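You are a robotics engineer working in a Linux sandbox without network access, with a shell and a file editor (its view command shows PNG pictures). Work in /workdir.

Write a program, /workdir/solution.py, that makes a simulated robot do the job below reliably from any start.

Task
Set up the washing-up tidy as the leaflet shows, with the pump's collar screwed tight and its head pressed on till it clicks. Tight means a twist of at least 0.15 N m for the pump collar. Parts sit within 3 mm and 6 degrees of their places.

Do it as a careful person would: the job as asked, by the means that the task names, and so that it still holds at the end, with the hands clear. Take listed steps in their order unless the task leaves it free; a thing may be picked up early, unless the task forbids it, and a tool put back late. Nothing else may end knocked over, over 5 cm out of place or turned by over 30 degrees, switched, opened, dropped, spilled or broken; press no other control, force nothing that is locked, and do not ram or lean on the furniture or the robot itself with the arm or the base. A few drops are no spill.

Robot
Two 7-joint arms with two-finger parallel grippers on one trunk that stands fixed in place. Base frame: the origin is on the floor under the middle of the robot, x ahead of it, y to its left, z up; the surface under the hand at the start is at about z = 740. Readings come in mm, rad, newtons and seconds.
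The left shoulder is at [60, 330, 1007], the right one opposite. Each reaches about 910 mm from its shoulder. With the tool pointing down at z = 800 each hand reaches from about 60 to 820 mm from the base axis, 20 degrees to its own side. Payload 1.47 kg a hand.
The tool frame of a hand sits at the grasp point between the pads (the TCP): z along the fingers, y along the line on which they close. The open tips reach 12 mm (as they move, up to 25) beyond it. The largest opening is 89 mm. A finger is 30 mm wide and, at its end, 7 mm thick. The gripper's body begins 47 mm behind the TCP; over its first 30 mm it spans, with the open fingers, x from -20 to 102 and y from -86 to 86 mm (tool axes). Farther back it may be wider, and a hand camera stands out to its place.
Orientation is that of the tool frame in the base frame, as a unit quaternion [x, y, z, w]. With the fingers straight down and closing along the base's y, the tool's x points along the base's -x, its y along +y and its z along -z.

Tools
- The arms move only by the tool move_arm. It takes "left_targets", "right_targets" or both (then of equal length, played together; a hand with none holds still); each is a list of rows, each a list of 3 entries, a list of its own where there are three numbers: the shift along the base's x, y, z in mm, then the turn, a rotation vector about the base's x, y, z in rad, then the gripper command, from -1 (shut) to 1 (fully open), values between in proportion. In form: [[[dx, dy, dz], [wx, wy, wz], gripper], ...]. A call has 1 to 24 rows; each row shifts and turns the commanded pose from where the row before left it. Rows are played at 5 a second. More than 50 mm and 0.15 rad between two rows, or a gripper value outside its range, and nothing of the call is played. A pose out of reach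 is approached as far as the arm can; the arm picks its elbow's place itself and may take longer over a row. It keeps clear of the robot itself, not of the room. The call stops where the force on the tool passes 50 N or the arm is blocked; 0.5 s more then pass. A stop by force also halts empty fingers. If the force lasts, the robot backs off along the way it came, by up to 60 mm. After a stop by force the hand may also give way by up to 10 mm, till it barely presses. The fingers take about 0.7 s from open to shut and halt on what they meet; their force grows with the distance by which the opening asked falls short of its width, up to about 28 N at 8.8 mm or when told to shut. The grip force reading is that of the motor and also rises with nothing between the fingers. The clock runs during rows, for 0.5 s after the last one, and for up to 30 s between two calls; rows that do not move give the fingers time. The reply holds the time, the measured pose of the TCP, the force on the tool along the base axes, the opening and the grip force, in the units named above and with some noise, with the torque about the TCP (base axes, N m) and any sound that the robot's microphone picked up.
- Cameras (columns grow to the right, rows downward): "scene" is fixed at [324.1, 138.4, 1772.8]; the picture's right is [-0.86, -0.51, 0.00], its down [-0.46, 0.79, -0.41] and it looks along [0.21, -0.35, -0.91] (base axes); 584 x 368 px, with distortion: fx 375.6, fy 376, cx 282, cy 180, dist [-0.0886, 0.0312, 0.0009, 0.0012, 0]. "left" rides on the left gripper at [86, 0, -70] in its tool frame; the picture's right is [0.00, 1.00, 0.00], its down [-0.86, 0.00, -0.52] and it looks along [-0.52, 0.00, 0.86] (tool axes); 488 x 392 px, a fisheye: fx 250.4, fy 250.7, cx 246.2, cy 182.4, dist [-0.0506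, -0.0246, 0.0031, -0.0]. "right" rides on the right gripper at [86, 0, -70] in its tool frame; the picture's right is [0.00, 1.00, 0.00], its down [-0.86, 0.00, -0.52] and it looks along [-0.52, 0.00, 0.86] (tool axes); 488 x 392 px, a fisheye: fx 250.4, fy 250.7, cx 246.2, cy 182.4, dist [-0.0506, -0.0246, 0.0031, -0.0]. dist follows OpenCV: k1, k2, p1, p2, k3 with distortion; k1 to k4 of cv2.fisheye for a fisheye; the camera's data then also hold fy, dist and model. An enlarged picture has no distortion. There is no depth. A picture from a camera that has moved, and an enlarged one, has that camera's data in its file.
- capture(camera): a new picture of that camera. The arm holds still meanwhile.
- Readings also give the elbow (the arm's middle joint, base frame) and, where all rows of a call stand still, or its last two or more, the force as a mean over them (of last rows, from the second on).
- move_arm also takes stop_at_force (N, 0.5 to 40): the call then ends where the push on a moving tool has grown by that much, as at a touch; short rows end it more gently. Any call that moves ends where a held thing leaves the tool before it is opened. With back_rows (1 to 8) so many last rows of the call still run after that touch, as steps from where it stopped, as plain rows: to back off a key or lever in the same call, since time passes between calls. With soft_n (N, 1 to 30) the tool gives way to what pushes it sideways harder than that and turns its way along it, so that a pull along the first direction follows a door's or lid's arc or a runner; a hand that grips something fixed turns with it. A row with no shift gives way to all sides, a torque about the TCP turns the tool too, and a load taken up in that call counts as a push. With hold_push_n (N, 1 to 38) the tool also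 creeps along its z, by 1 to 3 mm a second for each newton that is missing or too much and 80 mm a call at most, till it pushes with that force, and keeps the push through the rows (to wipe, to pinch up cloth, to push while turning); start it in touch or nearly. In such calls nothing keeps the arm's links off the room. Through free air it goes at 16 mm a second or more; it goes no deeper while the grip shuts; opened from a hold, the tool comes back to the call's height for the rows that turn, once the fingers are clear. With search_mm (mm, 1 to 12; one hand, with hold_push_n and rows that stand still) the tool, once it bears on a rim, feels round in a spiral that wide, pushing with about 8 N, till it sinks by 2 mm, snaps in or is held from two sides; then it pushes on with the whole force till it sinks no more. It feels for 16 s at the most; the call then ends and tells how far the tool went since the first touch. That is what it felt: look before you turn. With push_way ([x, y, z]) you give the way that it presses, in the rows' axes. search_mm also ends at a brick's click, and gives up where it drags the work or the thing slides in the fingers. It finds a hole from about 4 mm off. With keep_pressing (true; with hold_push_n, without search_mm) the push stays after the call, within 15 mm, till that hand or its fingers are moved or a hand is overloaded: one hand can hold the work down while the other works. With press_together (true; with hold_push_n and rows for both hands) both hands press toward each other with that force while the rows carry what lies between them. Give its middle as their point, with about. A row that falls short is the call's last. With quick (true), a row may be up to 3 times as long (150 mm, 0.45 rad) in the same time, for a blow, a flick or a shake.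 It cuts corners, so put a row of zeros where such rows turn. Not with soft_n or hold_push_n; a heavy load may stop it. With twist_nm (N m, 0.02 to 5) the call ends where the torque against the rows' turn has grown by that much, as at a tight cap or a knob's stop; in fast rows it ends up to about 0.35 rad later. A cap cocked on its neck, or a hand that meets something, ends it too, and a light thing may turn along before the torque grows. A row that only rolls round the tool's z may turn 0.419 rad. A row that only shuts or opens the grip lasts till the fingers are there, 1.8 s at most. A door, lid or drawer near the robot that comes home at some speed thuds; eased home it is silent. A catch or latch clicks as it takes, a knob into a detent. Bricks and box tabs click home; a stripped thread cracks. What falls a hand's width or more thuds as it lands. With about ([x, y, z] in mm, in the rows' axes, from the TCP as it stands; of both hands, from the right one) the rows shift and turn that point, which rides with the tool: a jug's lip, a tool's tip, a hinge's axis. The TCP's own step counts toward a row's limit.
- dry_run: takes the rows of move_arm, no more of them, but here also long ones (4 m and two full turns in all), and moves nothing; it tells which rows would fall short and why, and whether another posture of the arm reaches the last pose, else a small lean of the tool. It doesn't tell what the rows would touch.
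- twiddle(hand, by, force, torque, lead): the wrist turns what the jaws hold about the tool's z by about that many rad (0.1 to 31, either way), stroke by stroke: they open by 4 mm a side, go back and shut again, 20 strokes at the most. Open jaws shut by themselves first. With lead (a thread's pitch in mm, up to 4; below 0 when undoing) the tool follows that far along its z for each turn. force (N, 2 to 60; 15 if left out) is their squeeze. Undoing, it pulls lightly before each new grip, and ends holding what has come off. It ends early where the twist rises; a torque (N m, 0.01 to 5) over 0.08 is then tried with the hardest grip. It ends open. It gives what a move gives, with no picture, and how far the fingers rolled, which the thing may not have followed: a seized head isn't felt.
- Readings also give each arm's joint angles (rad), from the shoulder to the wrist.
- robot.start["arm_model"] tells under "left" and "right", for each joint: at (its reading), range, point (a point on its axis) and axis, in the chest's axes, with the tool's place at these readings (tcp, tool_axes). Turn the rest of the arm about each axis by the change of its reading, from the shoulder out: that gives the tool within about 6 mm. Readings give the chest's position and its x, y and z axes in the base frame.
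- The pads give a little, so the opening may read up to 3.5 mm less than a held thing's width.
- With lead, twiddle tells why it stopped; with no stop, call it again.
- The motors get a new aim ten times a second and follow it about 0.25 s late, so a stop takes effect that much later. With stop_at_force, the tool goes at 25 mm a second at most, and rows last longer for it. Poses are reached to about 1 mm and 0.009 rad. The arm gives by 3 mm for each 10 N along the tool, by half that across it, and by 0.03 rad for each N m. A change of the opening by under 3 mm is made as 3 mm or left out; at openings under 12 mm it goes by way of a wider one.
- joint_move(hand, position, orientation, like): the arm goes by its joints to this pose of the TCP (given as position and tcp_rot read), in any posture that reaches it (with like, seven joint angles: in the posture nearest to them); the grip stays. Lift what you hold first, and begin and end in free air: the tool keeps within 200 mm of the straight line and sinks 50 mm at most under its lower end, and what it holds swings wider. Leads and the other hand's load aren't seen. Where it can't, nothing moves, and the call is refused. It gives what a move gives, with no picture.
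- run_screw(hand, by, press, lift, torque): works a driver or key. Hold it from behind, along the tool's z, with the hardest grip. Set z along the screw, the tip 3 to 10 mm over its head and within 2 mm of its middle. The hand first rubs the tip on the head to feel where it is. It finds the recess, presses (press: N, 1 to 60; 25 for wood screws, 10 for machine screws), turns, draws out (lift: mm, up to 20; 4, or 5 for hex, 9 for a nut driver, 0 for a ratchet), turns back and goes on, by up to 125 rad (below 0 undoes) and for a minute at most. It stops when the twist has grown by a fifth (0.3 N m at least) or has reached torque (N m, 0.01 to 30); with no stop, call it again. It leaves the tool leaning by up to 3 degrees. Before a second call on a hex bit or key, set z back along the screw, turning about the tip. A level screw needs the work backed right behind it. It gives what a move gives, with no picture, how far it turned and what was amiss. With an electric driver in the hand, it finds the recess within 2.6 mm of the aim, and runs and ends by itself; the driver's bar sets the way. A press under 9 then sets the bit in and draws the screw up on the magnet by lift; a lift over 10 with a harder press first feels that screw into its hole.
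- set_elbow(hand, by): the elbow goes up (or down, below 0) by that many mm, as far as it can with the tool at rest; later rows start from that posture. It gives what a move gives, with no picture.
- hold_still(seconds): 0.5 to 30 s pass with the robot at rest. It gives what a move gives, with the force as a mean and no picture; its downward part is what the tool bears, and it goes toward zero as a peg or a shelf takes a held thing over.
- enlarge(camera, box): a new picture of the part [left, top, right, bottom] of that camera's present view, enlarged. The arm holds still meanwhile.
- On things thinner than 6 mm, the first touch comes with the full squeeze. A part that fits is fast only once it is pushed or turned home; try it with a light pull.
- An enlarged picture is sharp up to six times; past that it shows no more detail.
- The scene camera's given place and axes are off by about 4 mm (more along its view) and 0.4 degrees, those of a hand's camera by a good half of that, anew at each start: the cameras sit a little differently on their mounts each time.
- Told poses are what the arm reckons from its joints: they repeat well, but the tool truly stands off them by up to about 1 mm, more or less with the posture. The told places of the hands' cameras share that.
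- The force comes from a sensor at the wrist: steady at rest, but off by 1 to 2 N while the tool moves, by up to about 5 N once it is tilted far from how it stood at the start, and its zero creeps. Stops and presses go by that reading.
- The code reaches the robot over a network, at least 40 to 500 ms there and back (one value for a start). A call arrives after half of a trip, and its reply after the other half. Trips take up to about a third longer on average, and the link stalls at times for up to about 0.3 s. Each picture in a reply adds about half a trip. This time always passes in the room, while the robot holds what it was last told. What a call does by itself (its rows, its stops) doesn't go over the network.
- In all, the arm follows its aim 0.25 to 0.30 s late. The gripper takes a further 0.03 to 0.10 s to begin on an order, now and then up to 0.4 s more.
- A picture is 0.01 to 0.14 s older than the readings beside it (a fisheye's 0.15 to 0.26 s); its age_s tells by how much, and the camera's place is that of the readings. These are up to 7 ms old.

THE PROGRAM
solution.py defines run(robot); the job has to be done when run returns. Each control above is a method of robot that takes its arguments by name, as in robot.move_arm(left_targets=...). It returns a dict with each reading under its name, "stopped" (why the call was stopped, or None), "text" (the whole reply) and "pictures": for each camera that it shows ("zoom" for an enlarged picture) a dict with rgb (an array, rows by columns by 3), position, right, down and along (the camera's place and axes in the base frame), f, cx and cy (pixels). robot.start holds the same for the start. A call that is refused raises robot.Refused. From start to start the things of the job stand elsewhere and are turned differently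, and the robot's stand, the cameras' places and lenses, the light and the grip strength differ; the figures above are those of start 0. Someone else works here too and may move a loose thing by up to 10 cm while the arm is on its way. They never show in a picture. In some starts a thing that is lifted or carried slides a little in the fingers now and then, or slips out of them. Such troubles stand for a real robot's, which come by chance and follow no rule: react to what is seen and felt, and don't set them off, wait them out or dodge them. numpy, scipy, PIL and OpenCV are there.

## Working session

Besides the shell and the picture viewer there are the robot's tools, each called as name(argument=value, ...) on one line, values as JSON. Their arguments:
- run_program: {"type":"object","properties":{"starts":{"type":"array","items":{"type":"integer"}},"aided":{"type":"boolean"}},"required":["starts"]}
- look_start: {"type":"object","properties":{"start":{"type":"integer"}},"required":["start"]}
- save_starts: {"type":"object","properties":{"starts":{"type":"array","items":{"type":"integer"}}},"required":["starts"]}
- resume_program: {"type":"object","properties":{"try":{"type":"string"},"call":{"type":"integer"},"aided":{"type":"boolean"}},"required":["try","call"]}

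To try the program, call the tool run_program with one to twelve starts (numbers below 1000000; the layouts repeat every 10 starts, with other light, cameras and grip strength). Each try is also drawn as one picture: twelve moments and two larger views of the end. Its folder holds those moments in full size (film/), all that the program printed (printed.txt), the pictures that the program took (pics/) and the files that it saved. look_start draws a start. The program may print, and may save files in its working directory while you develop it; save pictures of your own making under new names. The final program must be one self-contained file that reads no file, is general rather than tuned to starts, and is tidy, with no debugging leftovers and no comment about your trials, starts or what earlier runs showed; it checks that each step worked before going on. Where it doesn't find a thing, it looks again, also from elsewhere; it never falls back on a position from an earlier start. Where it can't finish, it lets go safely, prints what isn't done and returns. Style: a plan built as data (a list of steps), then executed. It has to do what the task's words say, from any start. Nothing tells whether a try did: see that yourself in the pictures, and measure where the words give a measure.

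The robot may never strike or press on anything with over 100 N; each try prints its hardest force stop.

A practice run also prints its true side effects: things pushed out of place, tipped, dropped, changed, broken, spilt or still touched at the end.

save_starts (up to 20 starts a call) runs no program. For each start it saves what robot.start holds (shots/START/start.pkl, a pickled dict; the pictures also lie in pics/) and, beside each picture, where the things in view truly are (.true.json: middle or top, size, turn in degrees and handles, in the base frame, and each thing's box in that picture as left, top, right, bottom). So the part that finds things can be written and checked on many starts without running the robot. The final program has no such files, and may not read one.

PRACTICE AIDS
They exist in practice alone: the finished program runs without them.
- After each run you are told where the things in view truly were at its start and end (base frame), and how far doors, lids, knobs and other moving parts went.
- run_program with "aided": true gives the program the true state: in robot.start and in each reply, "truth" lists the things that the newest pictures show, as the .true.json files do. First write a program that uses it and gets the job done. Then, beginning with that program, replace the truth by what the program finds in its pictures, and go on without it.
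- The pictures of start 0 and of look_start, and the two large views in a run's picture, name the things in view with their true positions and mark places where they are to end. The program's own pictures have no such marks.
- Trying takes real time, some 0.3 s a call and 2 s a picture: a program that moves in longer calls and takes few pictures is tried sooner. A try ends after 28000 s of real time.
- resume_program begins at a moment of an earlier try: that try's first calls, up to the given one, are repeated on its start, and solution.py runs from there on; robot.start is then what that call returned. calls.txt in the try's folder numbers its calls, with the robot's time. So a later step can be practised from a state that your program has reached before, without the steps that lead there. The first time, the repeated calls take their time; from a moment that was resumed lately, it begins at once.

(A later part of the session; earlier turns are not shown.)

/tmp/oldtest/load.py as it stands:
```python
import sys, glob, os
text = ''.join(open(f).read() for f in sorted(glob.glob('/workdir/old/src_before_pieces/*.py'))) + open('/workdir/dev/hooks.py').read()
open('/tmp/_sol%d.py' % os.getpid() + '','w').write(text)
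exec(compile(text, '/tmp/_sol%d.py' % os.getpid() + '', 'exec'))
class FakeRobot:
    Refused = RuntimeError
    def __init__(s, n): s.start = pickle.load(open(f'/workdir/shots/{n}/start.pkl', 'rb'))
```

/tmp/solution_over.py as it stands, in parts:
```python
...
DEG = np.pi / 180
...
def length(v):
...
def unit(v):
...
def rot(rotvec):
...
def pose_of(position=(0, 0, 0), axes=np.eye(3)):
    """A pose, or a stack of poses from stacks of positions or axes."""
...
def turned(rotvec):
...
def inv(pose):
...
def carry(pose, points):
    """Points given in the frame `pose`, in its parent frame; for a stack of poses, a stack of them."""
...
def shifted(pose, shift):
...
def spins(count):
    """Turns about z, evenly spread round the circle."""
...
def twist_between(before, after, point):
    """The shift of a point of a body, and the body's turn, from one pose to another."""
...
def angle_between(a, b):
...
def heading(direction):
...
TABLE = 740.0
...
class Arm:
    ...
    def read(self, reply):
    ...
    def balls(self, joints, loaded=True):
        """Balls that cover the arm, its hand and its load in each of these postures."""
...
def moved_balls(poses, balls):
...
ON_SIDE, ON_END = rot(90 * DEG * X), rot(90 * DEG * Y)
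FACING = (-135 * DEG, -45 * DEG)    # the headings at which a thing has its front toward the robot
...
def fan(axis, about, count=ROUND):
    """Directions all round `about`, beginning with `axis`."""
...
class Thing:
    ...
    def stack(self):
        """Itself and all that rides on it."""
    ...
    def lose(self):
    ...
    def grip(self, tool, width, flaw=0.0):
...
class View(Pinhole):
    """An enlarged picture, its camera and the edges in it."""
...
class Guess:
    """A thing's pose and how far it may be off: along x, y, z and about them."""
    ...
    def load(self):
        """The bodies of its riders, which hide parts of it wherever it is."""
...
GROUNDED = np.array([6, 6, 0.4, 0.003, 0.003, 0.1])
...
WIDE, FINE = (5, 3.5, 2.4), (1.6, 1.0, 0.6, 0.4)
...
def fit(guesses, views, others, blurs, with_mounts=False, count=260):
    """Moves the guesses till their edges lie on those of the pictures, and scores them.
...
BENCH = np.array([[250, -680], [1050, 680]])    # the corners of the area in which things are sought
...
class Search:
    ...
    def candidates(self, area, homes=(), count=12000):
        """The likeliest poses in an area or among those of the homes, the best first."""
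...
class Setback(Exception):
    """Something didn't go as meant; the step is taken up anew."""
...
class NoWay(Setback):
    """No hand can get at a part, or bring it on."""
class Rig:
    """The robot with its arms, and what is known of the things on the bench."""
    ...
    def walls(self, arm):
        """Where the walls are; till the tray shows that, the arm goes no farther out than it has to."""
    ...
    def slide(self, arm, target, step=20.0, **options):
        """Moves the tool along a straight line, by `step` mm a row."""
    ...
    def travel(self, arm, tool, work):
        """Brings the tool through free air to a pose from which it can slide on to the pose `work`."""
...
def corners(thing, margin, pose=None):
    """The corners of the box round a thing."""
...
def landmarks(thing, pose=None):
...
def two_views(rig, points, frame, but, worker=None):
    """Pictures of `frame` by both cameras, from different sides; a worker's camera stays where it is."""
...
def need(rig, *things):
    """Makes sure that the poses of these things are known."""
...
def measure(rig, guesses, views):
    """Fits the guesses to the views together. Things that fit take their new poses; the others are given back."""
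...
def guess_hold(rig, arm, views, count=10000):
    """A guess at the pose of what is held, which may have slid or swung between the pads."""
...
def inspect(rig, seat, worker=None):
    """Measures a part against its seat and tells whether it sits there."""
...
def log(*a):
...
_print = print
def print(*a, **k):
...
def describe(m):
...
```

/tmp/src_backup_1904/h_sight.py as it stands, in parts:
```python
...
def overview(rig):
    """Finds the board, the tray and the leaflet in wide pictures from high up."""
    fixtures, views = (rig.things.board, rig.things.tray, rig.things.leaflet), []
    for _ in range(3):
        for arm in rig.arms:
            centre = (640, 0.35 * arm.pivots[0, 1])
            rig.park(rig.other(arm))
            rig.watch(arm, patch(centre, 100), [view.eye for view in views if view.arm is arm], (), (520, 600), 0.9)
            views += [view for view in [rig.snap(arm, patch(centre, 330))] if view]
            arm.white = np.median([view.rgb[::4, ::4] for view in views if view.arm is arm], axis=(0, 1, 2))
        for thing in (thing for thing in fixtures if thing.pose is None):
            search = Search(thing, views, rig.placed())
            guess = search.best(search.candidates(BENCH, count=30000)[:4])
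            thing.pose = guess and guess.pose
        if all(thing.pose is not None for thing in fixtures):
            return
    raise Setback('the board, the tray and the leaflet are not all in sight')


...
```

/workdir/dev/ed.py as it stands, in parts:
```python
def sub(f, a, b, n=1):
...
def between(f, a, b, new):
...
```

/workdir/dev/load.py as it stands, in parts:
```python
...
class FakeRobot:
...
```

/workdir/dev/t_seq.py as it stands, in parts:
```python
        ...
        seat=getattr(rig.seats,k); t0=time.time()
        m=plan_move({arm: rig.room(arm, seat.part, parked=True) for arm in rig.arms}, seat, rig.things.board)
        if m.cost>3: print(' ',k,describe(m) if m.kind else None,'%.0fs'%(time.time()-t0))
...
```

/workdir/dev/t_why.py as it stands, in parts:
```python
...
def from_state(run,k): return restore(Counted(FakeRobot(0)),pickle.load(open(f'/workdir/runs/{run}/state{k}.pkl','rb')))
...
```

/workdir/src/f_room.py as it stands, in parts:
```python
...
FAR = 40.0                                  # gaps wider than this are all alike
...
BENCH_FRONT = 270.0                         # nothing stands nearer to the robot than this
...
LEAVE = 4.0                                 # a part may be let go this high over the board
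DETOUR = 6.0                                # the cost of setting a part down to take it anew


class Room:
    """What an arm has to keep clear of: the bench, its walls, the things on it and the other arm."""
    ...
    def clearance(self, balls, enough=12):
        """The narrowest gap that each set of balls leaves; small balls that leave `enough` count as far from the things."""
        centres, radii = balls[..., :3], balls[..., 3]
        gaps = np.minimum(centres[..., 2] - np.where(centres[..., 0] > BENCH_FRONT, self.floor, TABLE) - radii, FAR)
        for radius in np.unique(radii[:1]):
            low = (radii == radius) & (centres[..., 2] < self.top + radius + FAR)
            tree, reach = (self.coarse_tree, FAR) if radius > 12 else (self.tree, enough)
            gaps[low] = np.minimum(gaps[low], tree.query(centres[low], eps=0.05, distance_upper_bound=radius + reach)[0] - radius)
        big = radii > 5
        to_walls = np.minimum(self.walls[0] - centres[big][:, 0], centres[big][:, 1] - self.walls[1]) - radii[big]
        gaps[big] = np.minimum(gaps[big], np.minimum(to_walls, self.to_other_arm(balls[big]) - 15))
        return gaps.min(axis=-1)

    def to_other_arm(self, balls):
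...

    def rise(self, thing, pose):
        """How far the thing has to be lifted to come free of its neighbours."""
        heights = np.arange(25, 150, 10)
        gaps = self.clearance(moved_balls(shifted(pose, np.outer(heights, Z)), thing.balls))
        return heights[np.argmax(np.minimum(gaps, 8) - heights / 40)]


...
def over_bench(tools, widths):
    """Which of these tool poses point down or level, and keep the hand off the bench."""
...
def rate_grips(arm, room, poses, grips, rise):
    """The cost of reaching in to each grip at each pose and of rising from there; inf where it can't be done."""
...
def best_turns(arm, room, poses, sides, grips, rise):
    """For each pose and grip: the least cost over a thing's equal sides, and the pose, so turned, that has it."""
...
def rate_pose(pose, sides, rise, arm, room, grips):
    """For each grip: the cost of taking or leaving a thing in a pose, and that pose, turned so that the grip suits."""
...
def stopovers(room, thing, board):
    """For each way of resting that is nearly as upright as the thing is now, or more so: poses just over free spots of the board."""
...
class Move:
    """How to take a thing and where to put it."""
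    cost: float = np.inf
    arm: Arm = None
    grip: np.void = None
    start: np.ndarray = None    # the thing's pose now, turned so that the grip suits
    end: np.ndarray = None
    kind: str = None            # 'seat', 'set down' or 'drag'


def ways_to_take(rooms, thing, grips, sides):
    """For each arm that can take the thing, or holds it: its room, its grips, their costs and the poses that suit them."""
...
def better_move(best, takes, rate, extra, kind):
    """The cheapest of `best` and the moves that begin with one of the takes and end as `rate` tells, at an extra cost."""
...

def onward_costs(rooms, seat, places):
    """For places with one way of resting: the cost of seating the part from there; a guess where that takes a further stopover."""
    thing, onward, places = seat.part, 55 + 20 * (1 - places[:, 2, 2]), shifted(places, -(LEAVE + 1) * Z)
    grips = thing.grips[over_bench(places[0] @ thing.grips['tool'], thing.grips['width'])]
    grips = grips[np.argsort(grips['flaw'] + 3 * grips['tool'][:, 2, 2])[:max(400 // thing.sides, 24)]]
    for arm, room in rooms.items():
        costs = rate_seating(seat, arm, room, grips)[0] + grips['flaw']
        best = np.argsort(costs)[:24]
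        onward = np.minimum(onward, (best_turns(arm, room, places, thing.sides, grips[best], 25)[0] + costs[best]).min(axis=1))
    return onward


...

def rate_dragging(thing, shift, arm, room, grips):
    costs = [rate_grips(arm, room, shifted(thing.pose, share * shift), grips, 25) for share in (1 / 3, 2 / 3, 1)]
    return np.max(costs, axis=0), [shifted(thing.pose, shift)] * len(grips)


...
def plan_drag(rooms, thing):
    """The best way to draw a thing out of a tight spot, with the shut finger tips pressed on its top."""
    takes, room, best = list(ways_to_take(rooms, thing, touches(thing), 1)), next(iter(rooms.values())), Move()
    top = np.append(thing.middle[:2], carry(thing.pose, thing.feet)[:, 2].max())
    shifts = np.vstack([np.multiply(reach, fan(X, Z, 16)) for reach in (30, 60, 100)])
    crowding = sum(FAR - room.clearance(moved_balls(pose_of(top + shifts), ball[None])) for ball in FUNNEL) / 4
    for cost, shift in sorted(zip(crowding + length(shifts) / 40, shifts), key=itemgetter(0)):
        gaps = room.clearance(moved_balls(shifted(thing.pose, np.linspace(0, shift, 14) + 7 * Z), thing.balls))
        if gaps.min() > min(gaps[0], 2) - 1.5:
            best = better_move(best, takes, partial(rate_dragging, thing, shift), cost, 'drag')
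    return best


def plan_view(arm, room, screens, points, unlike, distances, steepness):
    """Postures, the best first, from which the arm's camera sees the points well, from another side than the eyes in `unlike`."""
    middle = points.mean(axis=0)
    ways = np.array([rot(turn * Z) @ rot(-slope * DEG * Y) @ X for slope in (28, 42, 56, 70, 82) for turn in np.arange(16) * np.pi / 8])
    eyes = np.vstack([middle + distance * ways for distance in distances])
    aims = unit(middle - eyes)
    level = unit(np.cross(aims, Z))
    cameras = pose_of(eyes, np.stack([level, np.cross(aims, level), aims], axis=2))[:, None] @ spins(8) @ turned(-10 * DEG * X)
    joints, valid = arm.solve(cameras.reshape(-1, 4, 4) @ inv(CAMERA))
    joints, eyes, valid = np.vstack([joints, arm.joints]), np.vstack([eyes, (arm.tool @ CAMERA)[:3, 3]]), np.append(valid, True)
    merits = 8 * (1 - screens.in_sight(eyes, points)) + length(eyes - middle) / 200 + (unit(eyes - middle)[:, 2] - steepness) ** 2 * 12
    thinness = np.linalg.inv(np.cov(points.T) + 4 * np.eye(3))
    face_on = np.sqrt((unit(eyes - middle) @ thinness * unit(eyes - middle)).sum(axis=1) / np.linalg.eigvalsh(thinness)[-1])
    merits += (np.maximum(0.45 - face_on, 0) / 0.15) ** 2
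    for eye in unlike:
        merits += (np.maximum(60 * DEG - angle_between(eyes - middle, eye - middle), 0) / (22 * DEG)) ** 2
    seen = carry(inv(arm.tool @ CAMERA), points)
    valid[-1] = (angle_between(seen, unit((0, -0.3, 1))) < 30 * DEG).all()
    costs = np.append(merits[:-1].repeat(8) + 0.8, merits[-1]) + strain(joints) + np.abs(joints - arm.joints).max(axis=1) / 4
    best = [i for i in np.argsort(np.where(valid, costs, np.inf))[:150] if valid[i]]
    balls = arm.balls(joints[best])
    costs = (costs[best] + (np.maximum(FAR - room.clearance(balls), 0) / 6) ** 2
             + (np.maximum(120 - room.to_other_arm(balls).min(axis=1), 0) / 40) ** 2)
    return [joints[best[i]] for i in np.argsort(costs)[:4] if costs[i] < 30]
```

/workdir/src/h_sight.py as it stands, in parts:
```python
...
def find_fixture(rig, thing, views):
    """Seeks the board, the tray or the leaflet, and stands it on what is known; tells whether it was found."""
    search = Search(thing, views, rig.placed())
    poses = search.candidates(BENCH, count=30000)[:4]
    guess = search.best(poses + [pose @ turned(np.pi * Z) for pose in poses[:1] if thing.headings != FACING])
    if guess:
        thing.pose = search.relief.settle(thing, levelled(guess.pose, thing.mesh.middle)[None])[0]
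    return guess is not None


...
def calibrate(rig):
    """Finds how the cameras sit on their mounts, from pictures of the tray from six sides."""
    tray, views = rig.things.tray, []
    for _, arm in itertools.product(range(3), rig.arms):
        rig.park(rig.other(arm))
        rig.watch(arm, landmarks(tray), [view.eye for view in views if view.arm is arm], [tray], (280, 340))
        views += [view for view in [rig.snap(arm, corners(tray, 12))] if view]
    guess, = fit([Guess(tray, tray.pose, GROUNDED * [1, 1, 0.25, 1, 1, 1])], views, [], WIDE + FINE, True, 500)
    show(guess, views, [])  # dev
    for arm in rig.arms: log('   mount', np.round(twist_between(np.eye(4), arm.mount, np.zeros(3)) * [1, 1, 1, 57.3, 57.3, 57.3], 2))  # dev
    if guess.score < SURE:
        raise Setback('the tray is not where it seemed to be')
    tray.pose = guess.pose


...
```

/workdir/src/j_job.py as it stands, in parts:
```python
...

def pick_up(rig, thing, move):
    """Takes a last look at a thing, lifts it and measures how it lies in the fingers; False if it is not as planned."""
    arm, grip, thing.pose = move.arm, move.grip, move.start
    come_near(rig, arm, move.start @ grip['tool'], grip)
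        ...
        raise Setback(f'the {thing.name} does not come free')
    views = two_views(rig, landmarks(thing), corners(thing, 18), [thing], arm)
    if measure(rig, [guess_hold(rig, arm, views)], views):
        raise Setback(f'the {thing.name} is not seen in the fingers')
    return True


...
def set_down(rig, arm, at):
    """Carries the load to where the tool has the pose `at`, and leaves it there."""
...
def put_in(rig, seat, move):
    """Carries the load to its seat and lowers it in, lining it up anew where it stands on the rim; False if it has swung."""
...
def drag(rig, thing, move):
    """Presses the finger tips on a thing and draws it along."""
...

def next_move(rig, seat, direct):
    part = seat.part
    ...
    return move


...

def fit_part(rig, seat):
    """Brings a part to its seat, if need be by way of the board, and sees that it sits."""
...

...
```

```bash
cd /workdir; cat > /tmp/e.py <<'EOF'
exec(open('dev/ed.py').read())
f='f_room.py'
sub(f, """DETOUR = 6.0                                # the cost of setting a part down to take it anew
""", """DETOUR = 6.0                                # the cost of setting a part down to take it anew
STRETCH = 880.0                             # a part that lies farther from the shoulders may have to be raked in
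PULL = 110.0                                # the length of a stroke with the rake
""")
sub(f, """        gaps = np.minimum(centres[..., 2] - np.where(centres[..., 0] > BENCH_FRONT, self.floor, TABLE) - radii, FAR)
""", """        x, y, z = np.moveaxis(centres, -1, 0)
        to_walls = np.minimum(self.walls[0] - x, y - self.walls[1])
        gaps = np.minimum(np.minimum(z - np.where(x > BENCH_FRONT, self.floor, TABLE), to_walls) - radii, FAR)
""")
sub(f, """            low = (radii == radius) & (centres[..., 2] < self.top + radius + FAR)
""", """            low = (radii == radius) & (z < self.top + radius + FAR)
""")
sub(f, """        to_walls = np.minimum(self.walls[0] - centres[big][:, 0], centres[big][:, 1] - self.walls[1]) - radii[big]
        gaps[big] = np.minimum(gaps[big], np.minimum(to_walls, self.to_other_arm(balls[big]) - 15))
""", """        gaps[big] = np.minimum(gaps[big], self.to_other_arm(balls[big]) - 15)
""")
sub(f, """    def rise(self, thing, pose):""", """    def lets_slide(self, thing, shift):
        \"\"\"Whether the thing can be drawn that way without running into another.\"\"\"
        gaps = self.clearance(moved_balls(shifted(thing.pose, np.linspace(0, shift, 14) + 7 * Z), thing.balls))
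        return gaps.min() > min(gaps[0], 2) - 1.5

    def rise(self, thing, pose):""")
sub(f, """        gaps = room.clearance(moved_balls(shifted(thing.pose, np.linspace(0, shift, 14) + 7 * Z), thing.balls))
        if gaps.min() > min(gaps[0], 2) - 1.5:
""", """        if room.lets_slide(thing, shift):
""")
sub(f, """    kind: str = None            # 'seat', 'set down' or 'drag'""", """    kind: str = None            # 'direct', 'set down' or 'drag'""")
between(f, "def onward_costs(", "def rate_dragging(", '''def onward_costs(rooms, thing, rate, places):
    """For places with one way of resting: the cost of going on to the goal from there; a guess where that takes a further stopover."""
    onward, places = 55 + 20 * (1 - places[:, 2, 2]), shifted(places, -(LEAVE + 1) * Z)
    grips = thing.grips[over_bench(places[0] @ thing.grips['tool'], thing.grips['width'])]
    grips = grips[np.argsort(grips['flaw'] + 3 * grips['tool'][:, 2, 2])[:max(400 // thing.sides, 24)]]
    for arm, room in rooms.items():
        costs = rate(arm, room, grips)[0] + grips['flaw']
        best = np.argsort(costs)[:24]
        onward = np.minimum(onward, (best_turns(arm, room, places, thing.sides, grips[best], 25)[0] + costs[best]).min(axis=1))
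    return onward


def plan_move(rooms, thing, rate, board, direct):
    """The best move of a thing to the goal whose costs `rate` tells, if it may go there directly, or else to a stopover on the way."""
    takes = list(ways_to_take(rooms, thing, thing.grips, thing.sides))
    best = better_move(Move(), takes, rate, 0, 'direct') if direct else Move()
    if takes and best.cost > DETOUR + 4:
        options = [option for places in stopovers(takes[0][1], thing, board)
                   for option in zip(onward_costs(rooms, thing, rate, places), places)]
        for onward, place in sorted(options, key=itemgetter(0)):
            best = better_move(best, takes, partial(rate_pose, place, thing.sides, 25), DETOUR + onward, 'set down')
    return best


''')
sub(f, "def plan_view(", '''def stroke(pose):
    """The pull that is made with the rail from this pose."""
    return -PULL * unit(pose[:3, 2] * (1, 1, 0))


def rakes(room, rail, part, shoulders):
    """Poses of the rail, sloping down to its crossbar behind a part, from which a stroke draws the part toward a shoulder."""
    feet, middle, poses = carry(part.pose, part.feet), part.middle, []
    for way, slope, aside in itertools.product(fan(X, Z, 18), (12 * DEG, 26 * DEG), (0, -30, 30)):
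        across = np.cross(Z, way)
        bar = np.append((middle + (((feet - middle) @ way).max() + 14) * way + aside * across)[:2], feet[:, 2].min() + 9)
        pose = pose_of(bar, rot(slope * across) @ np.column_stack([across, Z, way])) @ pose_of(-rail.top + 3 * Z)
        gain = length(middle - shoulders).min() - length(middle + stroke(pose) - shoulders).min()
        if gain > PULL / 2 and room.lets_slide(part, stroke(pose)):
            sweep = shifted(pose, np.vstack([np.linspace(0, 45 * Z, 4), np.linspace(0, stroke(pose), 12)]))
            poses += [pose] * bool(room.clearance(moved_balls(sweep, rail.balls)).min() > 4)
    return poses


def rate_raking(poses, arm, room, grips):
    """For each grip: the cost of the stroke that suits it best, and the rail's pose at the start of that."""
    starts = (np.array(poses)[:, None] @ spins(2)).reshape(-1, 4, 4)
    costs = np.array([np.max([rate_grips(arm, room, shifted(start, share * stroke(start)), grips, 45) for share in (0, 0.5, 1)], axis=0)
                      for start in starts])
    return costs.min(axis=0), starts[costs.argmin(axis=0)]


def plan_view(''')

f='j_job.py'
sub(f, '''def pick_up(rig, thing, move):''', '''def check_hold(rig, arm):
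    """Measures how the load lies in the fingers."""
    thing = arm.held
    views = two_views(rig, landmarks(thing), corners(thing, 18), [thing], arm)
    if measure(rig, [guess_hold(rig, arm, views)], views):
        raise Setback(f'the {thing.name} is not seen in the fingers')


def pick_up(rig, thing, move):''')
sub(f, '''    views = two_views(rig, landmarks(thing), corners(thing, 18), [thing], arm)
    if measure(rig, [guess_hold(rig, arm, views)], views):
        raise Setback(f'the {thing.name} is not seen in the fingers')
    return True
''', '''    check_hold(rig, arm)
    return True
''')
between(f, "def next_move(", "def fit_part(", '''def next_move(rig, part, rate, direct):
    rooms = {arm: rig.room(arm, part, parked=True) for arm in rig.arms}
    move = plan_move(rooms, part, rate, rig.things.board, direct)
    if move.kind is None and not any(arm.held for arm in rig.arms):
        move = plan_drag(rooms, part)
    if move.kind is None:
        raise NoWay(f'there is no way to move the {part.name}')
    log('  move', part.name, describe(move))  # dev
    return move


def carry_on(rig, part, rate, direct=True):
    """Gives the move that takes a held part to its goal; where a stopover is better, sets it down there and gives None."""
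    move = next_move(rig, part, rate, direct)
    if move.kind == 'direct':
        return move
    set_down(rig, move.arm, move.end @ inv(move.arm.hold))
    return None


def fetch(rig, part, rate, direct=True):
    """Drags a part into the open, or picks it up and carries on; gives the move to its goal if the part is in hand for that."""
    need(rig, part)
    move = next_move(rig, part, rate, direct)
    if move.kind == 'drag':
        drag(rig, part, move)
    elif pick_up(rig, part, move):
        return carry_on(rig, part, rate, direct)
    return None


def advance(rig, seat):
    """Makes one move with a part, and tells whether it sits after that."""
    rate = partial(rate_seating, seat)
    for take in (fetch, carry_on, carry_on):
        move = take(rig, seat.part, rate)
        if move is None:
            return False
        if put_in(rig, seat, move):
            return inspect(rig, seat, move.arm)
    raise Setback(f'the {seat.part.name} keeps sliding in the fingers')


def rake_in(rig, part, move):
    """Lowers the crossbar of the held rail behind a part and draws the part nearer with it."""
    arm, at = move.arm, move.end @ inv(move.arm.hold)
    rig.travel(arm, shifted(at, 45 * Z), at)
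    check_hold(rig, arm)
    at = move.end @ inv(arm.hold)
    if length(twist_between(arm.tool, at, np.zeros(3))[3:]) > 20 * DEG:
        raise Setback(f'the {arm.held.name} has swung in the fingers')
    rig.slide(arm, shifted(at, 45 * Z), 5, stop_at_force=6)
    rig.slide(arm, at, 4, stop_at_force=4)
    rig.slide(arm, shifted(arm.tool, stroke(move.end)), 4, stop_at_force=6)
    part.pose = shifted(part.pose, (arm.tool - at)[:3, 3] * (0.85, 0.85, 0))
    rig.slide(arm, shifted(arm.tool, 45 * Z - 0.1 * stroke(move.end)), 5, stop_at_force=6)
    check_hold(rig, arm)


def make_way(rig, part):
    """Tries to bring a part that no hand gets at within reach, and tells whether there was anything to try.

    The rail, which may stand in the way, is laid on the board; from there it serves as a rake for a part that lies far off.
    """
    rail, shoulders = rig.things.rail, np.array([arm.pivots[0] for arm in rig.arms])
    if part is rail or rail in rig.things.tray.riders or any(arm.held for arm in rig.arms):
        return False
    need(rig, rail, part)
    standing, to_tray = rig.seats.rail_holder.holds, partial(rate_seating, rig.seats.rail)
    far = length(part.middle - shoulders).min() > STRETCH
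    poses = rakes(rig.room(rig.arms[0], part, rail, parked=True), rail, part, shoulders) if far else []
    if not (poses or standing):
        return False
    move = fetch(rig, rail, partial(rate_raking, poses) if poses else to_tray, direct=not standing)
    if move:
        rake_in(rig, part, move)
        carry_on(rig, rail, to_tray, direct=False)
        part.lose()
    return True


''')
EOF
python3 /tmp/e.py; cat dev/ed.py; cat dev/t_plan.py | head -30; cat /tmp/over.txt
```

```text
def sub(f, a, b, n=1):
    f = '/workdir/src/' + f
    t = open(f).read(); assert t.count(a) >= 1, (f, a); open(f, 'w').write(t.replace(a, b) if n == 0 else t.replace(a, b, n))
def between(f, a, b, new):
    f = '/workdir/src/' + f
    t = open(f).read(); i = t.index(a); j = t.index(b, i) if b else len(t); open(f, 'w').write(t[:i] + new + t[j:])
exec(open('/workdir/dev/load.py').read())
def from_fit(run, k):
    st=pickle.load(open(f'/workdir/runs/{run}/state1.pkl','rb')); rig=restore(Counted(FakeRobot(0)),st)
    d=pickle.load(open(f'/workdir/runs/{run}/fits/{k:03d}.pkl','rb'))
    for n,p in d['poses'].items(): getattr(rig.things,n).pose=p
    thing=next(t for t in vars(rig.things).values() if t.name==d['name'])
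    arms={a.hand:a for a in rig.arms}
    for h,a in arms.items(): a.mount=d['mounts'][h]; a.white=d['whites'][h]
    views=[View({**r['pic'],'rgb':cv2.imdecode(r['png'],1)},arms[r['hand']],r['balls'].astype(float)) for r in d['views']]
    return rig,thing,d['pose'],views
if __name__=='__main__' and 't_plan' in sys.argv[0]:
    for k in map(int,sys.argv[2:]):
        rig,thing,pose,views=from_fit(sys.argv[1],k); thing.pose=pose
        t0=time.time(); next_move(rig,next(s for s in vars(rig.seats).values() if s.part is thing),True); print(k,len(thing.grips),time.time()-t0)
056_start140 b 2mm 0.1deg [-90:0.63/1925] | t 3mm 0.0deg [-90:0.66/939 90:0.46/537] | l 3mm 0.5deg [-91:0.54/2792]
056_start141 b 7mm 0.2deg [-90:0.54/1636] | t 5mm 0.4deg [-90:0.63/1071 90:0.48/704] | l 8mm 0.5deg [-88:0.47/2945]
056_start142 b 1mm 0.0deg [-90:0.64/2110] | t 1mm 0.2deg [-90:0.61/788 90:0.46/500] | l 1mm 0.3deg [-90:0.51/3149]
056_start143 b 1mm 0.2deg [-90:0.57/1787] | t 2mm 0.0deg [-90:0.64/1095 90:0.52/794] | l 3mm 0.8deg [-90:0.50/3206]
056_start144 b 1mm 0.0deg [-90:0.59/1898] | t 3mm 0.3deg [-90:0.65/1127 90:0.51/758] | l 3mm 0.7deg [-90:0.51/3526]
056_start145 b 4mm 0.1deg [-90:0.50/1309] | t 3mm 0.0deg [-90:0.53/838 90:0.46/655] | l 71mm 2.2deg [-90:0.50/2362]
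056_start146 b 3mm 0.0deg [-90:0.58/1772] | t 7mm 1.9deg [-92:0.69/878 90:0.49/408] | l 2mm 1.9deg [-88:0.55/4142]
056_start147 b 1mm 0.2deg [-90:0.55/1556] | t 2mm 0.2deg [-90:0.72/1239 90:0.54/836] | l 4mm 0.6deg [-88:0.46/3005]
056_start148 b 4mm 0.1deg [-90:0.62/1893] | t 5mm 0.1deg [-90:0.60/733 93:0.34/240] | l 3mm 0.5deg [-91:0.52/2638]
056_start149 b 4mm 0.4deg [-90:0.50/1357] | t 5mm 1.6deg [-92:0.45/632 88:0.31/255] | l 10mm 0.9deg [-84:0.50/2376]
053_start125 b 4mm 0.4deg [-90:0.54/1594] | t 2mm 0.1deg [-90:0.63/1056 90:0.51/762] | l 67mm 1.0deg [-89:0.47/2824]
038_start115 b 6mm 0.5deg [-90:0.48/1329] | t 7mm 0.1deg [-90:0.49/584 90:0.44/546] | l 73mm 3.7deg [-90:0.42/2168]
036_start105 b 2mm 0.0deg [-90:0.52/1545] | t 3mm 0.4deg [-90:0.62/803 90:0.46/491] | l 66mm 2.1deg [-88:0.47/2795]
```

```bash
cd /workdir; sed -n '/^class Guess/,$p' src/d_vision.py; sed -n 1,20p src/d_vision.py; cat dev/load.py
```

```text
class Guess:
    """A thing's pose and how far it may be off: along x, y, z and about them."""
    thing: Thing
    pose: np.ndarray
    slack: np.ndarray
    rivals: list = ()           # other poses from which it may be found
    ground: callable = None     # gives the height under which none of its points can be
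    scores: np.ndarray = None   # for each view, the share of its visible edges that the picture bears out
    shares: np.ndarray = None   # for each view, the share of its edges that should be visible
    spans: np.ndarray = None    # for each view, the length of those edges
    closure: float = 0.0        # how well the best view bears it out all round

    @property
    def body(self):
        return self.thing.mesh, self.pose

    @property
    def load(self):
        """The bodies of its riders, which hide parts of it wherever it is."""
        return [(rider.mesh, pose) for rider, pose in self.thing.riders_at(self.pose)]

    @property
    def middle(self):
        return carry(self.pose, self.thing.mesh.middle)

    @property
    def score(self):
        return float(self.scores @ self.shares / (self.shares.sum() + 0.03))

    @property
    def gain(self):
        """The length of edge that it explains beyond chance."""
        return float((self.scores - 0.22) @ self.spans)

    def sunken(self):
        """For its points that are under the ground: how a shift and turn would raise them, and how deep they are."""
        points = carry(self.pose, self.thing.feet)
        depths = self.ground(points) - points[:, 2] - 0.5
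        arms = points[depths > 0] - self.middle
        return np.hstack([np.broadcast_to(Z, arms.shape), np.cross(arms, Z)]), depths[depths > 0]


LOOSE = np.array([6, 6, 6, 0.15, 0.15, 0.15])
LEVEL = np.array([6, 6, 3, 0.003, 0.003, 0.1])
GROUNDED = np.array([6, 6, 0.4, 0.003, 0.003, 0.1])
CAMERA_SLACK = np.full(3, 0.6)
MOUNT_SLACK = np.array([3, 3, 3, 0.006, 0.006, 0.006])
WIDE, FINE = (5, 3.5, 2.4), (1.6, 1.0, 0.6, 0.4)
KEPT, SURE, CLEAR = 0.33, 0.42, 0.8     # the scores from which a thing is still in its place, found anew, and fitted for good
CLOSED, PLAIN = 0.2, 0.37               # the closures from which it is more than stray edges, and not sought elsewhere


def fit(guesses, views, others, blurs, with_mounts=False, count=260):
    """Moves the guesses till their edges lie on those of the pictures, and scores them.

    Each camera may be a little off as well; `with_mounts` also finds how the cameras sit on their mounts.
    """
    arms = list(dict.fromkeys(view.arm for view in views)) if with_mounts else []
    starts, offsets = [guess.pose for guess in guesses], np.zeros((len(views), 3))
    slack = np.hstack([guess.slack for guess in guesses] + [CAMERA_SLACK] * len(views) + [MOUNT_SLACK] * len(arms))
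    first_view, first_mount = 6 * len(guesses), 6 * len(guesses) + 3 * len(views)
    for view in views:
        view.pose = view.told @ view.arm.mount
    for blur in blurs:
        matches = [[Match(view, *guess.body, 3 * blur, others + guess.load + [g.body for g in guesses if g is not guess], count)
                    for view in views] for guess in guesses]
        for _ in range(3):
            gone = np.hstack([twist_between(start, guess.pose, guess.thing.mesh.middle) for start, guess in zip(starts, guesses)]
                             + [offsets.ravel()] + [twist_between(np.eye(4), arm.mount, np.zeros(3)) for arm in arms])
            stiffness, force = np.diag(slack ** -2.0), -gone / slack ** 2
            for i, guess in enumerate(guesses):
                guess.scores, guess.closure = np.zeros(len(views)), 0.0
                guess.shares, guess.spans = np.transpose([(match.share, match.span) for match in matches[i]])
                if guess.ground:
                    effects, depths = guess.sunken()
                    stiffness[6 * i:6 * i + 6, 6 * i:6 * i + 6] += effects.T @ effects / 0.3 ** 2
                    force[6 * i:6 * i + 6] += effects.T @ depths / 0.3 ** 2
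                for k, view in enumerate(views):
                    if len(matches[i][k].points) < 8:
                        continue
                    gaps, weights, pulls, points = matches[i][k].misses(guess.pose, blur)
                    effects = np.zeros((len(gaps), len(slack)))
                    effects[:, 6 * i:6 * i + 6] = np.hstack([pulls, np.cross(points - guess.middle, pulls)])
                    effects[:, first_view + 3 * k:first_view + 3 * k + 3] = -pulls
                    if with_mounts:
                        at, axes = first_mount + 6 * arms.index(view.arm), view.pose[:3, :3]
                        effects[:, at:at + 6] = -np.hstack([pulls @ axes, np.cross(points - view.eye, pulls) @ axes])
                    weighted = effects.T * weights / (2 * blur) ** 2
                    stiffness, force = stiffness + weighted @ effects, force + weighted @ gaps
                    guess.scores[k] = weights.mean()
                    guess.closure = max(guess.closure, matches[i][k].closure(weights) * min(guess.shares[k] / 0.6, 1))
            step = 1.2 * np.linalg.solve(stiffness, force)
            for guess, twist in zip(guesses, step[:first_view].reshape(-1, 6)):
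                guess.pose = twisted(guess.pose, twist, guess.middle)
            for arm, twist in zip(arms, step[first_mount:].reshape(-1, 6)):
                arm.mount = arm.mount @ pose_of(twist[:3], rot(twist[3:]))
            offsets += step[first_view:first_mount].reshape(-1, 3)
            for view, offset in zip(views, offsets):
                view.pose = shifted(view.told @ view.arm.mount, offset)
    return guesses


def refit(guess, views, others):
    """The best of several fits: from the guess, from its rivals, and from all round the best of these."""
    def better(best, pose, blurs):
        if best.score > CLEAR:
            return best
        other, = fit([replace(guess, pose=pose)], views, others, blurs, count=180)
        return other if other.score > best.score + 0.02 else best

    found, = fit([replace(guess)], views, others, FINE, count=180)
    for pose in [guess.pose, *guess.rivals]:
        found = better(found, pose, WIDE + FINE)
    for pose in [shifted(found.pose, by * axis) for axis, slack in zip((X, Y, Z), guess.slack) for by in (-2.5, 2.5) if slack > 1]:
        found = better(found, pose, FINE[1:])
    return found


# ---------------------------------------------------------------- fitting shapes to pictures

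class Pinhole:
    """A camera without distortion."""

    def __init__(self, pose, f, centre):
        self.pose, self.f, self.centre = pose, f, np.array(centre)

    @property
    def eye(self):
        return self.pose[:3, 3]

    def project(self, points):
        local = carry(inv(self.pose), points)
        depth = np.maximum(local[..., 2], 1.0)
        return local[..., :2] / depth[..., None] * self.f + self.centre, depth

    def scale(self, point):
import sys, glob, os
text = ''.join(open(f).read() for f in sorted(glob.glob('/workdir/src/*.py'))) + open('/workdir/dev/hooks.py').read()
open('/tmp/_sol%d.py' % os.getpid() + '','w').write(text)
exec(compile(text, '/tmp/_sol%d.py' % os.getpid() + '', 'exec'))
class FakeRobot:
    Refused = RuntimeError
    def __init__(s, n): s.start = pickle.load(open(f'/workdir/shots/{n}/start.pkl', 'rb'))
```

```bash
cd /workdir; export OMP_NUM_THREADS=1 OPENBLAS_NUM_THREADS=1; cat > dev/t_twin.py <<'EOF'
exec(open('/workdir/dev/t_seq.py').read())
for d in sys.argv[1:]:
    for k in range(2,8):
        f=d+'/fits/%03d.pkl'%k
        if not os.path.exists(f): continue
        r=pickle.load(open(f,'rb'))
        if r['name']=='tray' and len(r['views'])>=5: break
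    else: continue
    n=int(d.split('start')[1])%10; rig=Rig(FakeRobot(n)); arms={a.hand:a for a in rig.arms}
    for a in rig.arms: a.white=r['whites'][a.hand]
    views=[View({**v['pic'],'rgb':cv2.imdecode(v['png'],1)},arms[v['hand']],v['balls'].astype(float)) for v in r['views']]
    tray=rig.things.tray; p=r['poses']['tray']; t0=time.process_time()
    tw=[fit([Guess(tray,p@s,GROUNDED)],views,[],WIDE+FINE)[0] for s in spins(2)]
    t1=time.process_time()-t0
    g,=fit([Guess(tray,p@spins(2)[1],GROUNDED*[1,1,.25,1,1,1])],views,[],WIDE+FINE,True,500)
    _print(d,['%.2f/%.0f'%(t.score,t.gain) for t in tw],'flipped with mounts %.2f'%g.score,'%.1fs'%t1,flush=True)
EOF
python3 dev/t_twin.py runs/056_* runs/038_start11[2-6]
```

```text
runs/056_start140 ['0.64/3281', '0.41/1488'] flipped with mounts 0.44 0.4s
runs/056_start141 ['0.50/2016', '0.38/1212'] flipped with mounts 0.43 0.4s
runs/056_start142 ['0.59/2762', '0.38/1242'] flipped with mounts 0.47 0.4s
runs/056_start143 ['0.57/2585', '0.40/1382'] flipped with mounts 0.45 0.4s
runs/056_start144 ['0.59/2715', '0.43/1542'] flipped with mounts 0.45 0.5s
runs/056_start145 ['0.56/2533', '0.37/1171'] flipped with mounts 0.45 0.4s
runs/056_start146 ['0.40/1370', '0.31/730'] flipped with mounts 0.45 0.5s
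runs/056_start147 ['0.58/2803', '0.41/1488'] flipped with mounts 0.44 0.5s
runs/056_start148 ['0.45/1717', '0.32/768'] flipped with mounts 0.43 0.4s
runs/056_start149 ['0.50/2002', '0.35/966'] flipped with mounts 0.44 0.4s
runs/038_start112 ['0.50/2106', '0.37/1161'] flipped with mounts 0.46 0.5s
runs/038_start113 ['0.39/1239', '0.30/648'] flipped with mounts 0.44 0.5s
runs/038_start114 ['0.59/2725', '0.43/1546'] flipped with mounts 0.45 0.5s
runs/038_start115 ['0.41/1414', '0.31/675'] flipped with mounts 0.45 0.5s
runs/038_start116 ['0.52/2199', '0.37/1099'] flipped with mounts 0.42 0.5s
```

```bash
cd /workdir; export OMP_NUM_THREADS=1 OPENBLAS_NUM_THREADS=1; cat > /tmp/e.py <<'EOF'
exec(open('dev/ed.py').read())
f='h_sight.py'
sub(f, """    poses = search.candidates(BENCH, count=30000)[:4]
    guess = search.best(poses + [pose @ turned(np.pi * Z) for pose in poses[:1] if thing.headings != FACING])
""", """    guess = search.best(search.candidates(BENCH, count=30000)[:4])
""")
sub(f, '''    """Finds how the cameras sit on their mounts, from pictures of the tray from six sides."""''',
 '''    """Finds which way round the tray stands and how the cameras sit on their mounts, from pictures of the tray from six sides."""''')
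sub(f, """    guess, = fit([Guess(tray, tray.pose, GROUNDED * [1, 1, 0.25, 1, 1, 1])], views, [], WIDE + FINE, True, 500)
""", """    pose = max(tray.pose @ spins(2), key=lambda pose: fit([Guess(tray, pose, GROUNDED)], views, [], WIDE + FINE)[0].gain)
    guess, = fit([Guess(tray, pose, GROUNDED * [1, 1, 0.25, 1, 1, 1])], views, [], WIDE + FINE, True, 500)
""")
EOF
python3 /tmp/e.py; sed -i 's/plan_move({arm: rig.room(arm, seat.part, parked=True) for arm in rig.arms}, seat, rig.things.board)/plan_move({arm: rig.room(arm, seat.part, parked=True) for arm in rig.arms}, seat.part, partial(rate_seating, seat), rig.things.board, True)/' dev/t_seq.py
cat > dev/t_rake.py <<'EOF'
exec(open('/workdir/dev/t_seq.py').read())
rig=from_state('056_start145',7); th=rig.things
rail,head=th.rail,th.head
print('rail grips',len(rail.grips), 'flat', over_bench((pose_of((600,0,749))@rail.rests[0])@rail.grips['tool'],rail.grips['width']).sum(), rail.top, th.leaflet.pose[:3,3])
sh=np.array([a.pivots[0] for a in rig.arms]); print(sh)
for xy in eval(sys.argv[1]):
    head.pose=pose_of((*xy,740),rot(-10*DEG*Z))@head.rests[0]
    t0=time.time(); poses=rakes(rig.room(rig.arms[0],head,rail,parked=True),rail,head,sh)
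    print(xy,'dist',length(head.middle-sh).round(),len(poses),'%.1fs'%(time.time()-t0))
    if not poses: continue
    for arm in rig.arms:
        t0=time.time(); room=rig.room(arm,rail,parked=True); G=rail.grips
        c,e=rate_raking(poses,arm,room,G); flat=over_bench((pose_of((600,0,749))@rail.rests[0]@spins(2))[:,None].reshape(2,1,4,4)[0]@G['tool'],G['width'])|over_bench((pose_of((600,0,749))@rail.rests[0]@spins(2))[1]@G['tool'],G['width'])
        print(' ',arm.hand,np.isfinite(c).sum(),(np.isfinite(c)&flat).sum(),'%.1fs'%(time.time()-t0))
        for i in np.argsort(np.where(flat,c+G['flaw'],np.inf))[:4]:
            if np.isfinite(c[i]): t=e[i]@G['tool'][i]; print('    cost %.1f flaw %.0f'%(c[i],G['flaw'][i]),'tcp',t[:3,3].round(),'tilt %.0f az %.0f'%(angle_between(t[:3,2],-Z)/DEG,heading(t[:3,2])/DEG),'stroke',stroke(e[i]).round(),'slope %.0f'%(np.arcsin(-e[i][2,2])/DEG),'grip z',G['tool'][i][:3,2].round(2),'y',G['tool'][i][:3,1].round(2))
EOF
python3 dev/t_rake.py "[(957,-7),(935,-45),(975,-20),(940,60)]"
```

```text
rail grips 2133 flat 164 [  0.    0.  138.5] [ 801.45 -301.18  741.72]
[[  59.77  330.02 1006.9 ]
 [  60.03 -329.98 1006.9 ]]
(957, -7) dist [992. 987.] 0 0.1s
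(935, -45) dist [986. 955.] 0 0.1s
(975, -20) dist [1013.  999.] 0 0.1s
(940, 60) dist [956. 996.] 0 0.1s
```

```bash
cd /workdir; export OMP_NUM_THREADS=1 OPENBLAS_NUM_THREADS=1; cat > /tmp/e.py <<'EOF'
exec(open('dev/ed.py').read())
f='f_room.py'
sub(f, "rail.balls)).min() > 4)", "rail.balls)).min() > 2)")
EOF
python3 /tmp/e.py; python3 dev/t_rake.py "[(957,-7),(935,-45),(975,-20),(940,60)]"
```

```text
rail grips 2133 flat 164 [  0.    0.  138.5] [ 801.45 -301.18  741.72]
[[  59.77  330.02 1006.9 ]
 [  60.03 -329.98 1006.9 ]]
(957, -7) dist [992. 987.] 16 0.1s
  left 57 0 11.7s
  right 10 1 9.5s
    cost 5.3 flaw 5 tcp [837.  -5. 810.] tilt 55 az 61 stroke [-55.  95.   0.] slope 26 grip z [-0.7   0.7  -0.13] y [-0.71 -0.71  0.  ]
    cost 4.5 flaw 5 tcp [840. -42. 814.] tilt 40 az 34 stroke [-84.  71.   0.] slope 26 grip z [-0.61  0.61  0.5 ] y [0.71 0.71 0.  ]
(935, -45) dist [986. 955.] 8 0.1s
  left 22 0 4.6s
  right 8 0 4.9s
(975, -20) dist [1013.  999.] 9 0.1s
  left 18 0 4.6s
  right 8 0 4.8s
(940, 60) dist [956. 996.] 28 0.1s
  left 194 5 18.9s
    cost 2.3 flaw 5 tcp [823.  97. 812.] tilt 47 az -65 stroke [-84. -71.   0.] slope 26 grip z [-0.7  -0.7   0.13] y [-0.71  0.71  0.  ]
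    cost 2.9 flaw 5 tcp [838.  91. 786.] tilt 45 az 31 stroke [-55.  95.   0.] slope 12 grip z [-0.7   0.7   0.13] y [0.71 0.71 0.  ]
    cost 3.0 flaw 5 tcp [823.  97. 812.] tilt 47 az -65 stroke [-84. -71.   0.] slope 26 grip z [-0.7  -0.7   0.13] y [ 0.71 -0.71  0.  ]
    cost 4.6 flaw 5 tcp [825.  98. 812.] tilt 51 az -74 stroke [-84. -71.   0.] slope 26 grip z [-0.71 -0.71 -0.  ] y [-0.71  0.71  0.  ]
  right 5 0 13.6s
```

```bash
cd /workdir; export OMP_NUM_THREADS=1 OPENBLAS_NUM_THREADS=1; cp src/f_room.py /tmp/f_generic.py; cp src/j_job.py /tmp/j_generic.py; cp old/src_before_rake/f_room.py src/f_room.py; cp old/src_before_rake/j_job.py src/j_job.py; grep -n elsewhere src/f_room.py; diff /tmp/j_generic.py src/j_job.py | grep '^[<>]' | grep -n "forget\|survey" ; sed -i 's/seat.part, partial(rate_seating, seat), rig.things.board, True)/seat, rig.things.board)/' dev/t_seq.py
cat > /tmp/e.py <<'EOF'
exec(open('dev/ed.py').read())
f='f_room.py'
sub(f, """DETOUR = 6.0                                # the cost of setting a part down to take it anew
""", """DETOUR = 6.0                                # the cost of setting a part down to take it anew
STRETCH = 880.0                             # a part that lies farther from the shoulders may have to be raked in
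BLADES = [pose_of((0, 0, 135.5)), *pose_of((60, 0, 50), ON_END) @ spins(2)]     # where the rail rakes, with z pointing out
""")
sub(f, """        gaps = np.minimum(centres[..., 2] - np.where(centres[..., 0] > BENCH_FRONT, self.floor, TABLE) - radii, FAR)
""", """        x, y, z = np.moveaxis(centres, -1, 0)
        to_walls = np.minimum(self.walls[0] - x, y - self.walls[1])
        gaps = np.minimum(np.minimum(z - np.where(x > BENCH_FRONT, self.floor, TABLE), to_walls) - radii, FAR)
""")
sub(f, """            low = (radii == radius) & (centres[..., 2] < self.top + radius + FAR)
""", """            low = (radii == radius) & (z < self.top + radius + FAR)
""")
sub(f, """        to_walls = np.minimum(self.walls[0] - centres[big][:, 0], centres[big][:, 1] - self.walls[1]) - radii[big]
        gaps[big] = np.minimum(gaps[big], np.minimum(to_walls, self.to_other_arm(balls[big]) - 15))
""", """        gaps[big] = np.minimum(gaps[big], self.to_other_arm(balls[big]) - 15)
""")
sub(f, """    def rise(self, thing, pose):""", """    def lets_slide(self, thing, shift):
        \"\"\"Whether the thing can be drawn that way without running into another.\"\"\"
        gaps = self.clearance(moved_balls(shifted(thing.pose, np.linspace(0, shift, 14) + 7 * Z), thing.balls))
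        return gaps.min() > min(gaps[0], 2) - 1.5

    def rise(self, thing, pose):""")
sub(f, """        gaps = room.clearance(moved_balls(shifted(thing.pose, np.linspace(0, shift, 14) + 7 * Z), thing.balls))
        if gaps.min() > min(gaps[0], 2) - 1.5:
""", """        if room.lets_slide(thing, shift):
""")
sub(f, """    end: np.ndarray = None
    kind: str = None            # 'seat', 'set down' or 'drag'""", """    end: np.ndarray = None      # its pose after the move; for a rake, its poses at both ends of the stroke
    kind: str = None            # 'seat', 'set down', 'drag' or 'rake'""")
sub(f, "def plan_view(", '''def strokes(room, rail, part, shoulders):
    """Strokes that draw a part toward a shoulder, with the rail sloping down behind it: a cost and the rail's first and last pose."""
    feet, middle = carry(part.pose, part.feet), part.middle
    for way, pull in itertools.product(fan(X, Z, 18), (80, 130)):
        left = length(middle - (pull - 14) * way - shoulders).min()
        if left < length(middle - shoulders).min() - 35 and room.lets_slide(part, -pull * way):
            across, behind = np.cross(Z, way), middle + (((feet - middle) @ way).max() + 14) * way
            for blade, slope, aside in itertools.product(BLADES, (15, 30, 45), (-15, 15)):
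                axes = rot(slope * DEG * across) @ np.column_stack([across, Z, way])
                first = pose_of(np.append((behind + aside * across)[:2], feet[:, 2].min() + 9), axes) @ inv(blade)
                sweep = shifted(first, np.vstack([np.linspace(45 * Z, 0, 4), np.linspace(0, -pull * way, 12)]))
                gap = room.clearance(moved_balls(sweep[:, None], rail.balls)[..., :] ).min()
                if gap > 2:
                    yield max(left - STRETCH, 0) / 10, sweep[[3, -1]]


def rate_stroke(ends, arm, room, grips):
    """For each grip: the cost of a stroke with the rail, and its poses at both ends, turned so that the grip suits."""
    costs, firsts = rate_pose(ends[0], 2, 45, arm, room, grips)
    lasts, able = shifted(firsts, (ends[1] - ends[0])[:3, 3]), np.isfinite(costs)
    for poses in ((firsts + lasts) / 2, lasts) if able.any() else ():
        costs[able] = np.maximum(costs[able], rate_grips(arm, room, poses[able], grips[able], 45))
    return costs, np.stack([firsts, lasts], axis=1)


def plan_rake(rooms, rail, part):
    """The best way to take the rail and rake a part that lies far off nearer with it."""
    shoulders, best = np.array([arm.pivots[0] for arm in rooms]), Move()
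    if length(part.middle - shoulders).min() > STRETCH:
        takes = list(ways_to_take(rooms, rail, rail.grips, rail.sides))
        for cost, ends in sorted(strokes(next(iter(rooms.values())), rail, part, shoulders), key=itemgetter(0)):
            best = better_move(best, takes, partial(rate_stroke, ends), cost, 'rake')
    return best


def plan_view(''')
sub(f, "room.clearance(moved_balls(sweep[:, None], rail.balls)[..., :] ).min()", "room.clearance(moved_balls(sweep, rail.balls)).min()")
EOF
python3 /tmp/e.py
cat > dev/t_rake.py <<'EOF'
exec(open('/workdir/dev/t_seq.py').read())
rig=from_state('056_start145',7); th=rig.things
rail,head=th.rail,th.head
sh=np.array([a.pivots[0] for a in rig.arms])
for xy in eval(sys.argv[1]):
    head.pose=pose_of((*xy,740),rot(-10*DEG*Z))@head.rests[0]
    rooms={a:rig.room(a,rail,head,parked=True) for a in rig.arms}
    t0=time.time(); S=list(strokes(rooms[rig.arms[0]],rail,head,sh)); takes=list(ways_to_take(rooms,rail,rail.grips,2))
    print(xy,'dist',length(head.middle-sh).round(),len(S),[len(t[2]) for t in takes],'%.1fs'%(time.time()-t0))
    t0=time.time(); m=plan_rake(rooms,rail,head); print('   %.0fs'%(time.time()-t0),end=' ')
    if m.kind:
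        t=m.end[0]@m.grip['tool']; s=m.start@m.grip['tool']
        print(m.arm.hand,'cost %.1f flaw %.0f'%(m.cost,m.grip['flaw']),'take tilt %.0f az %.0f'%(angle_between(s[:3,2],-Z)/DEG,heading(s[:3,2])/DEG),'| tcp',t[:3,3].round(),'tilt %.0f az %.0f'%(angle_between(t[:3,2],-Z)/DEG,heading(t[:3,2])/DEG),'stroke',(m.end[1]-m.end[0])[:3,3].round(),'slope %.0f'%(np.arccos(abs(m.end[0][2,1]))/DEG),'rail z',m.end[0][:3,2].round(2),'grip at',m.grip['tool'][:3,3].round(),'z',m.grip['tool'][:3,2].round(2),'y',m.grip['tool'][:3,1].round(2))
    else: print(None)
EOF
python3 dev/t_rake.py "[(957,-7),(935,-45)]"
```

```text
197:        elsewhere = length(arm.tool[:3, 3] - thing.middle) > thing.mesh.radius + 80
198:        costs = costs + grips['flaw'] + thing.doubt(grips) + 0.5 * elsewhere
(957, -7) dist [992. 987.] 98 [268, 473] 2.5s
   12s right cost 9.7 flaw 3 take tilt 52 az 45 | tcp [859. -18. 823.] tilt 40 az 31 stroke [-100.   84.    0.] slope 30 rail z [-0.64 -0.77 -0.  ] grip at [ 70. -10. 106.] z [-0.56  0.56 -0.61] y [0.71 0.71 0.  ]
(935, -45) dist [986. 955.] 42 [268, 473] 1.5s
   8s right cost 9.4 flaw 3 take tilt 60 az 60 | tcp [855. -29. 823.] tilt 41 az 9 stroke [-100.   84.    0.] slope 30 rail z [-0.64 -0.77 -0.  ] grip at [ 74.  -8. 104.] z [-0.75  0.43 -0.5 ] y [-0.5  -0.87  0.  ]
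```

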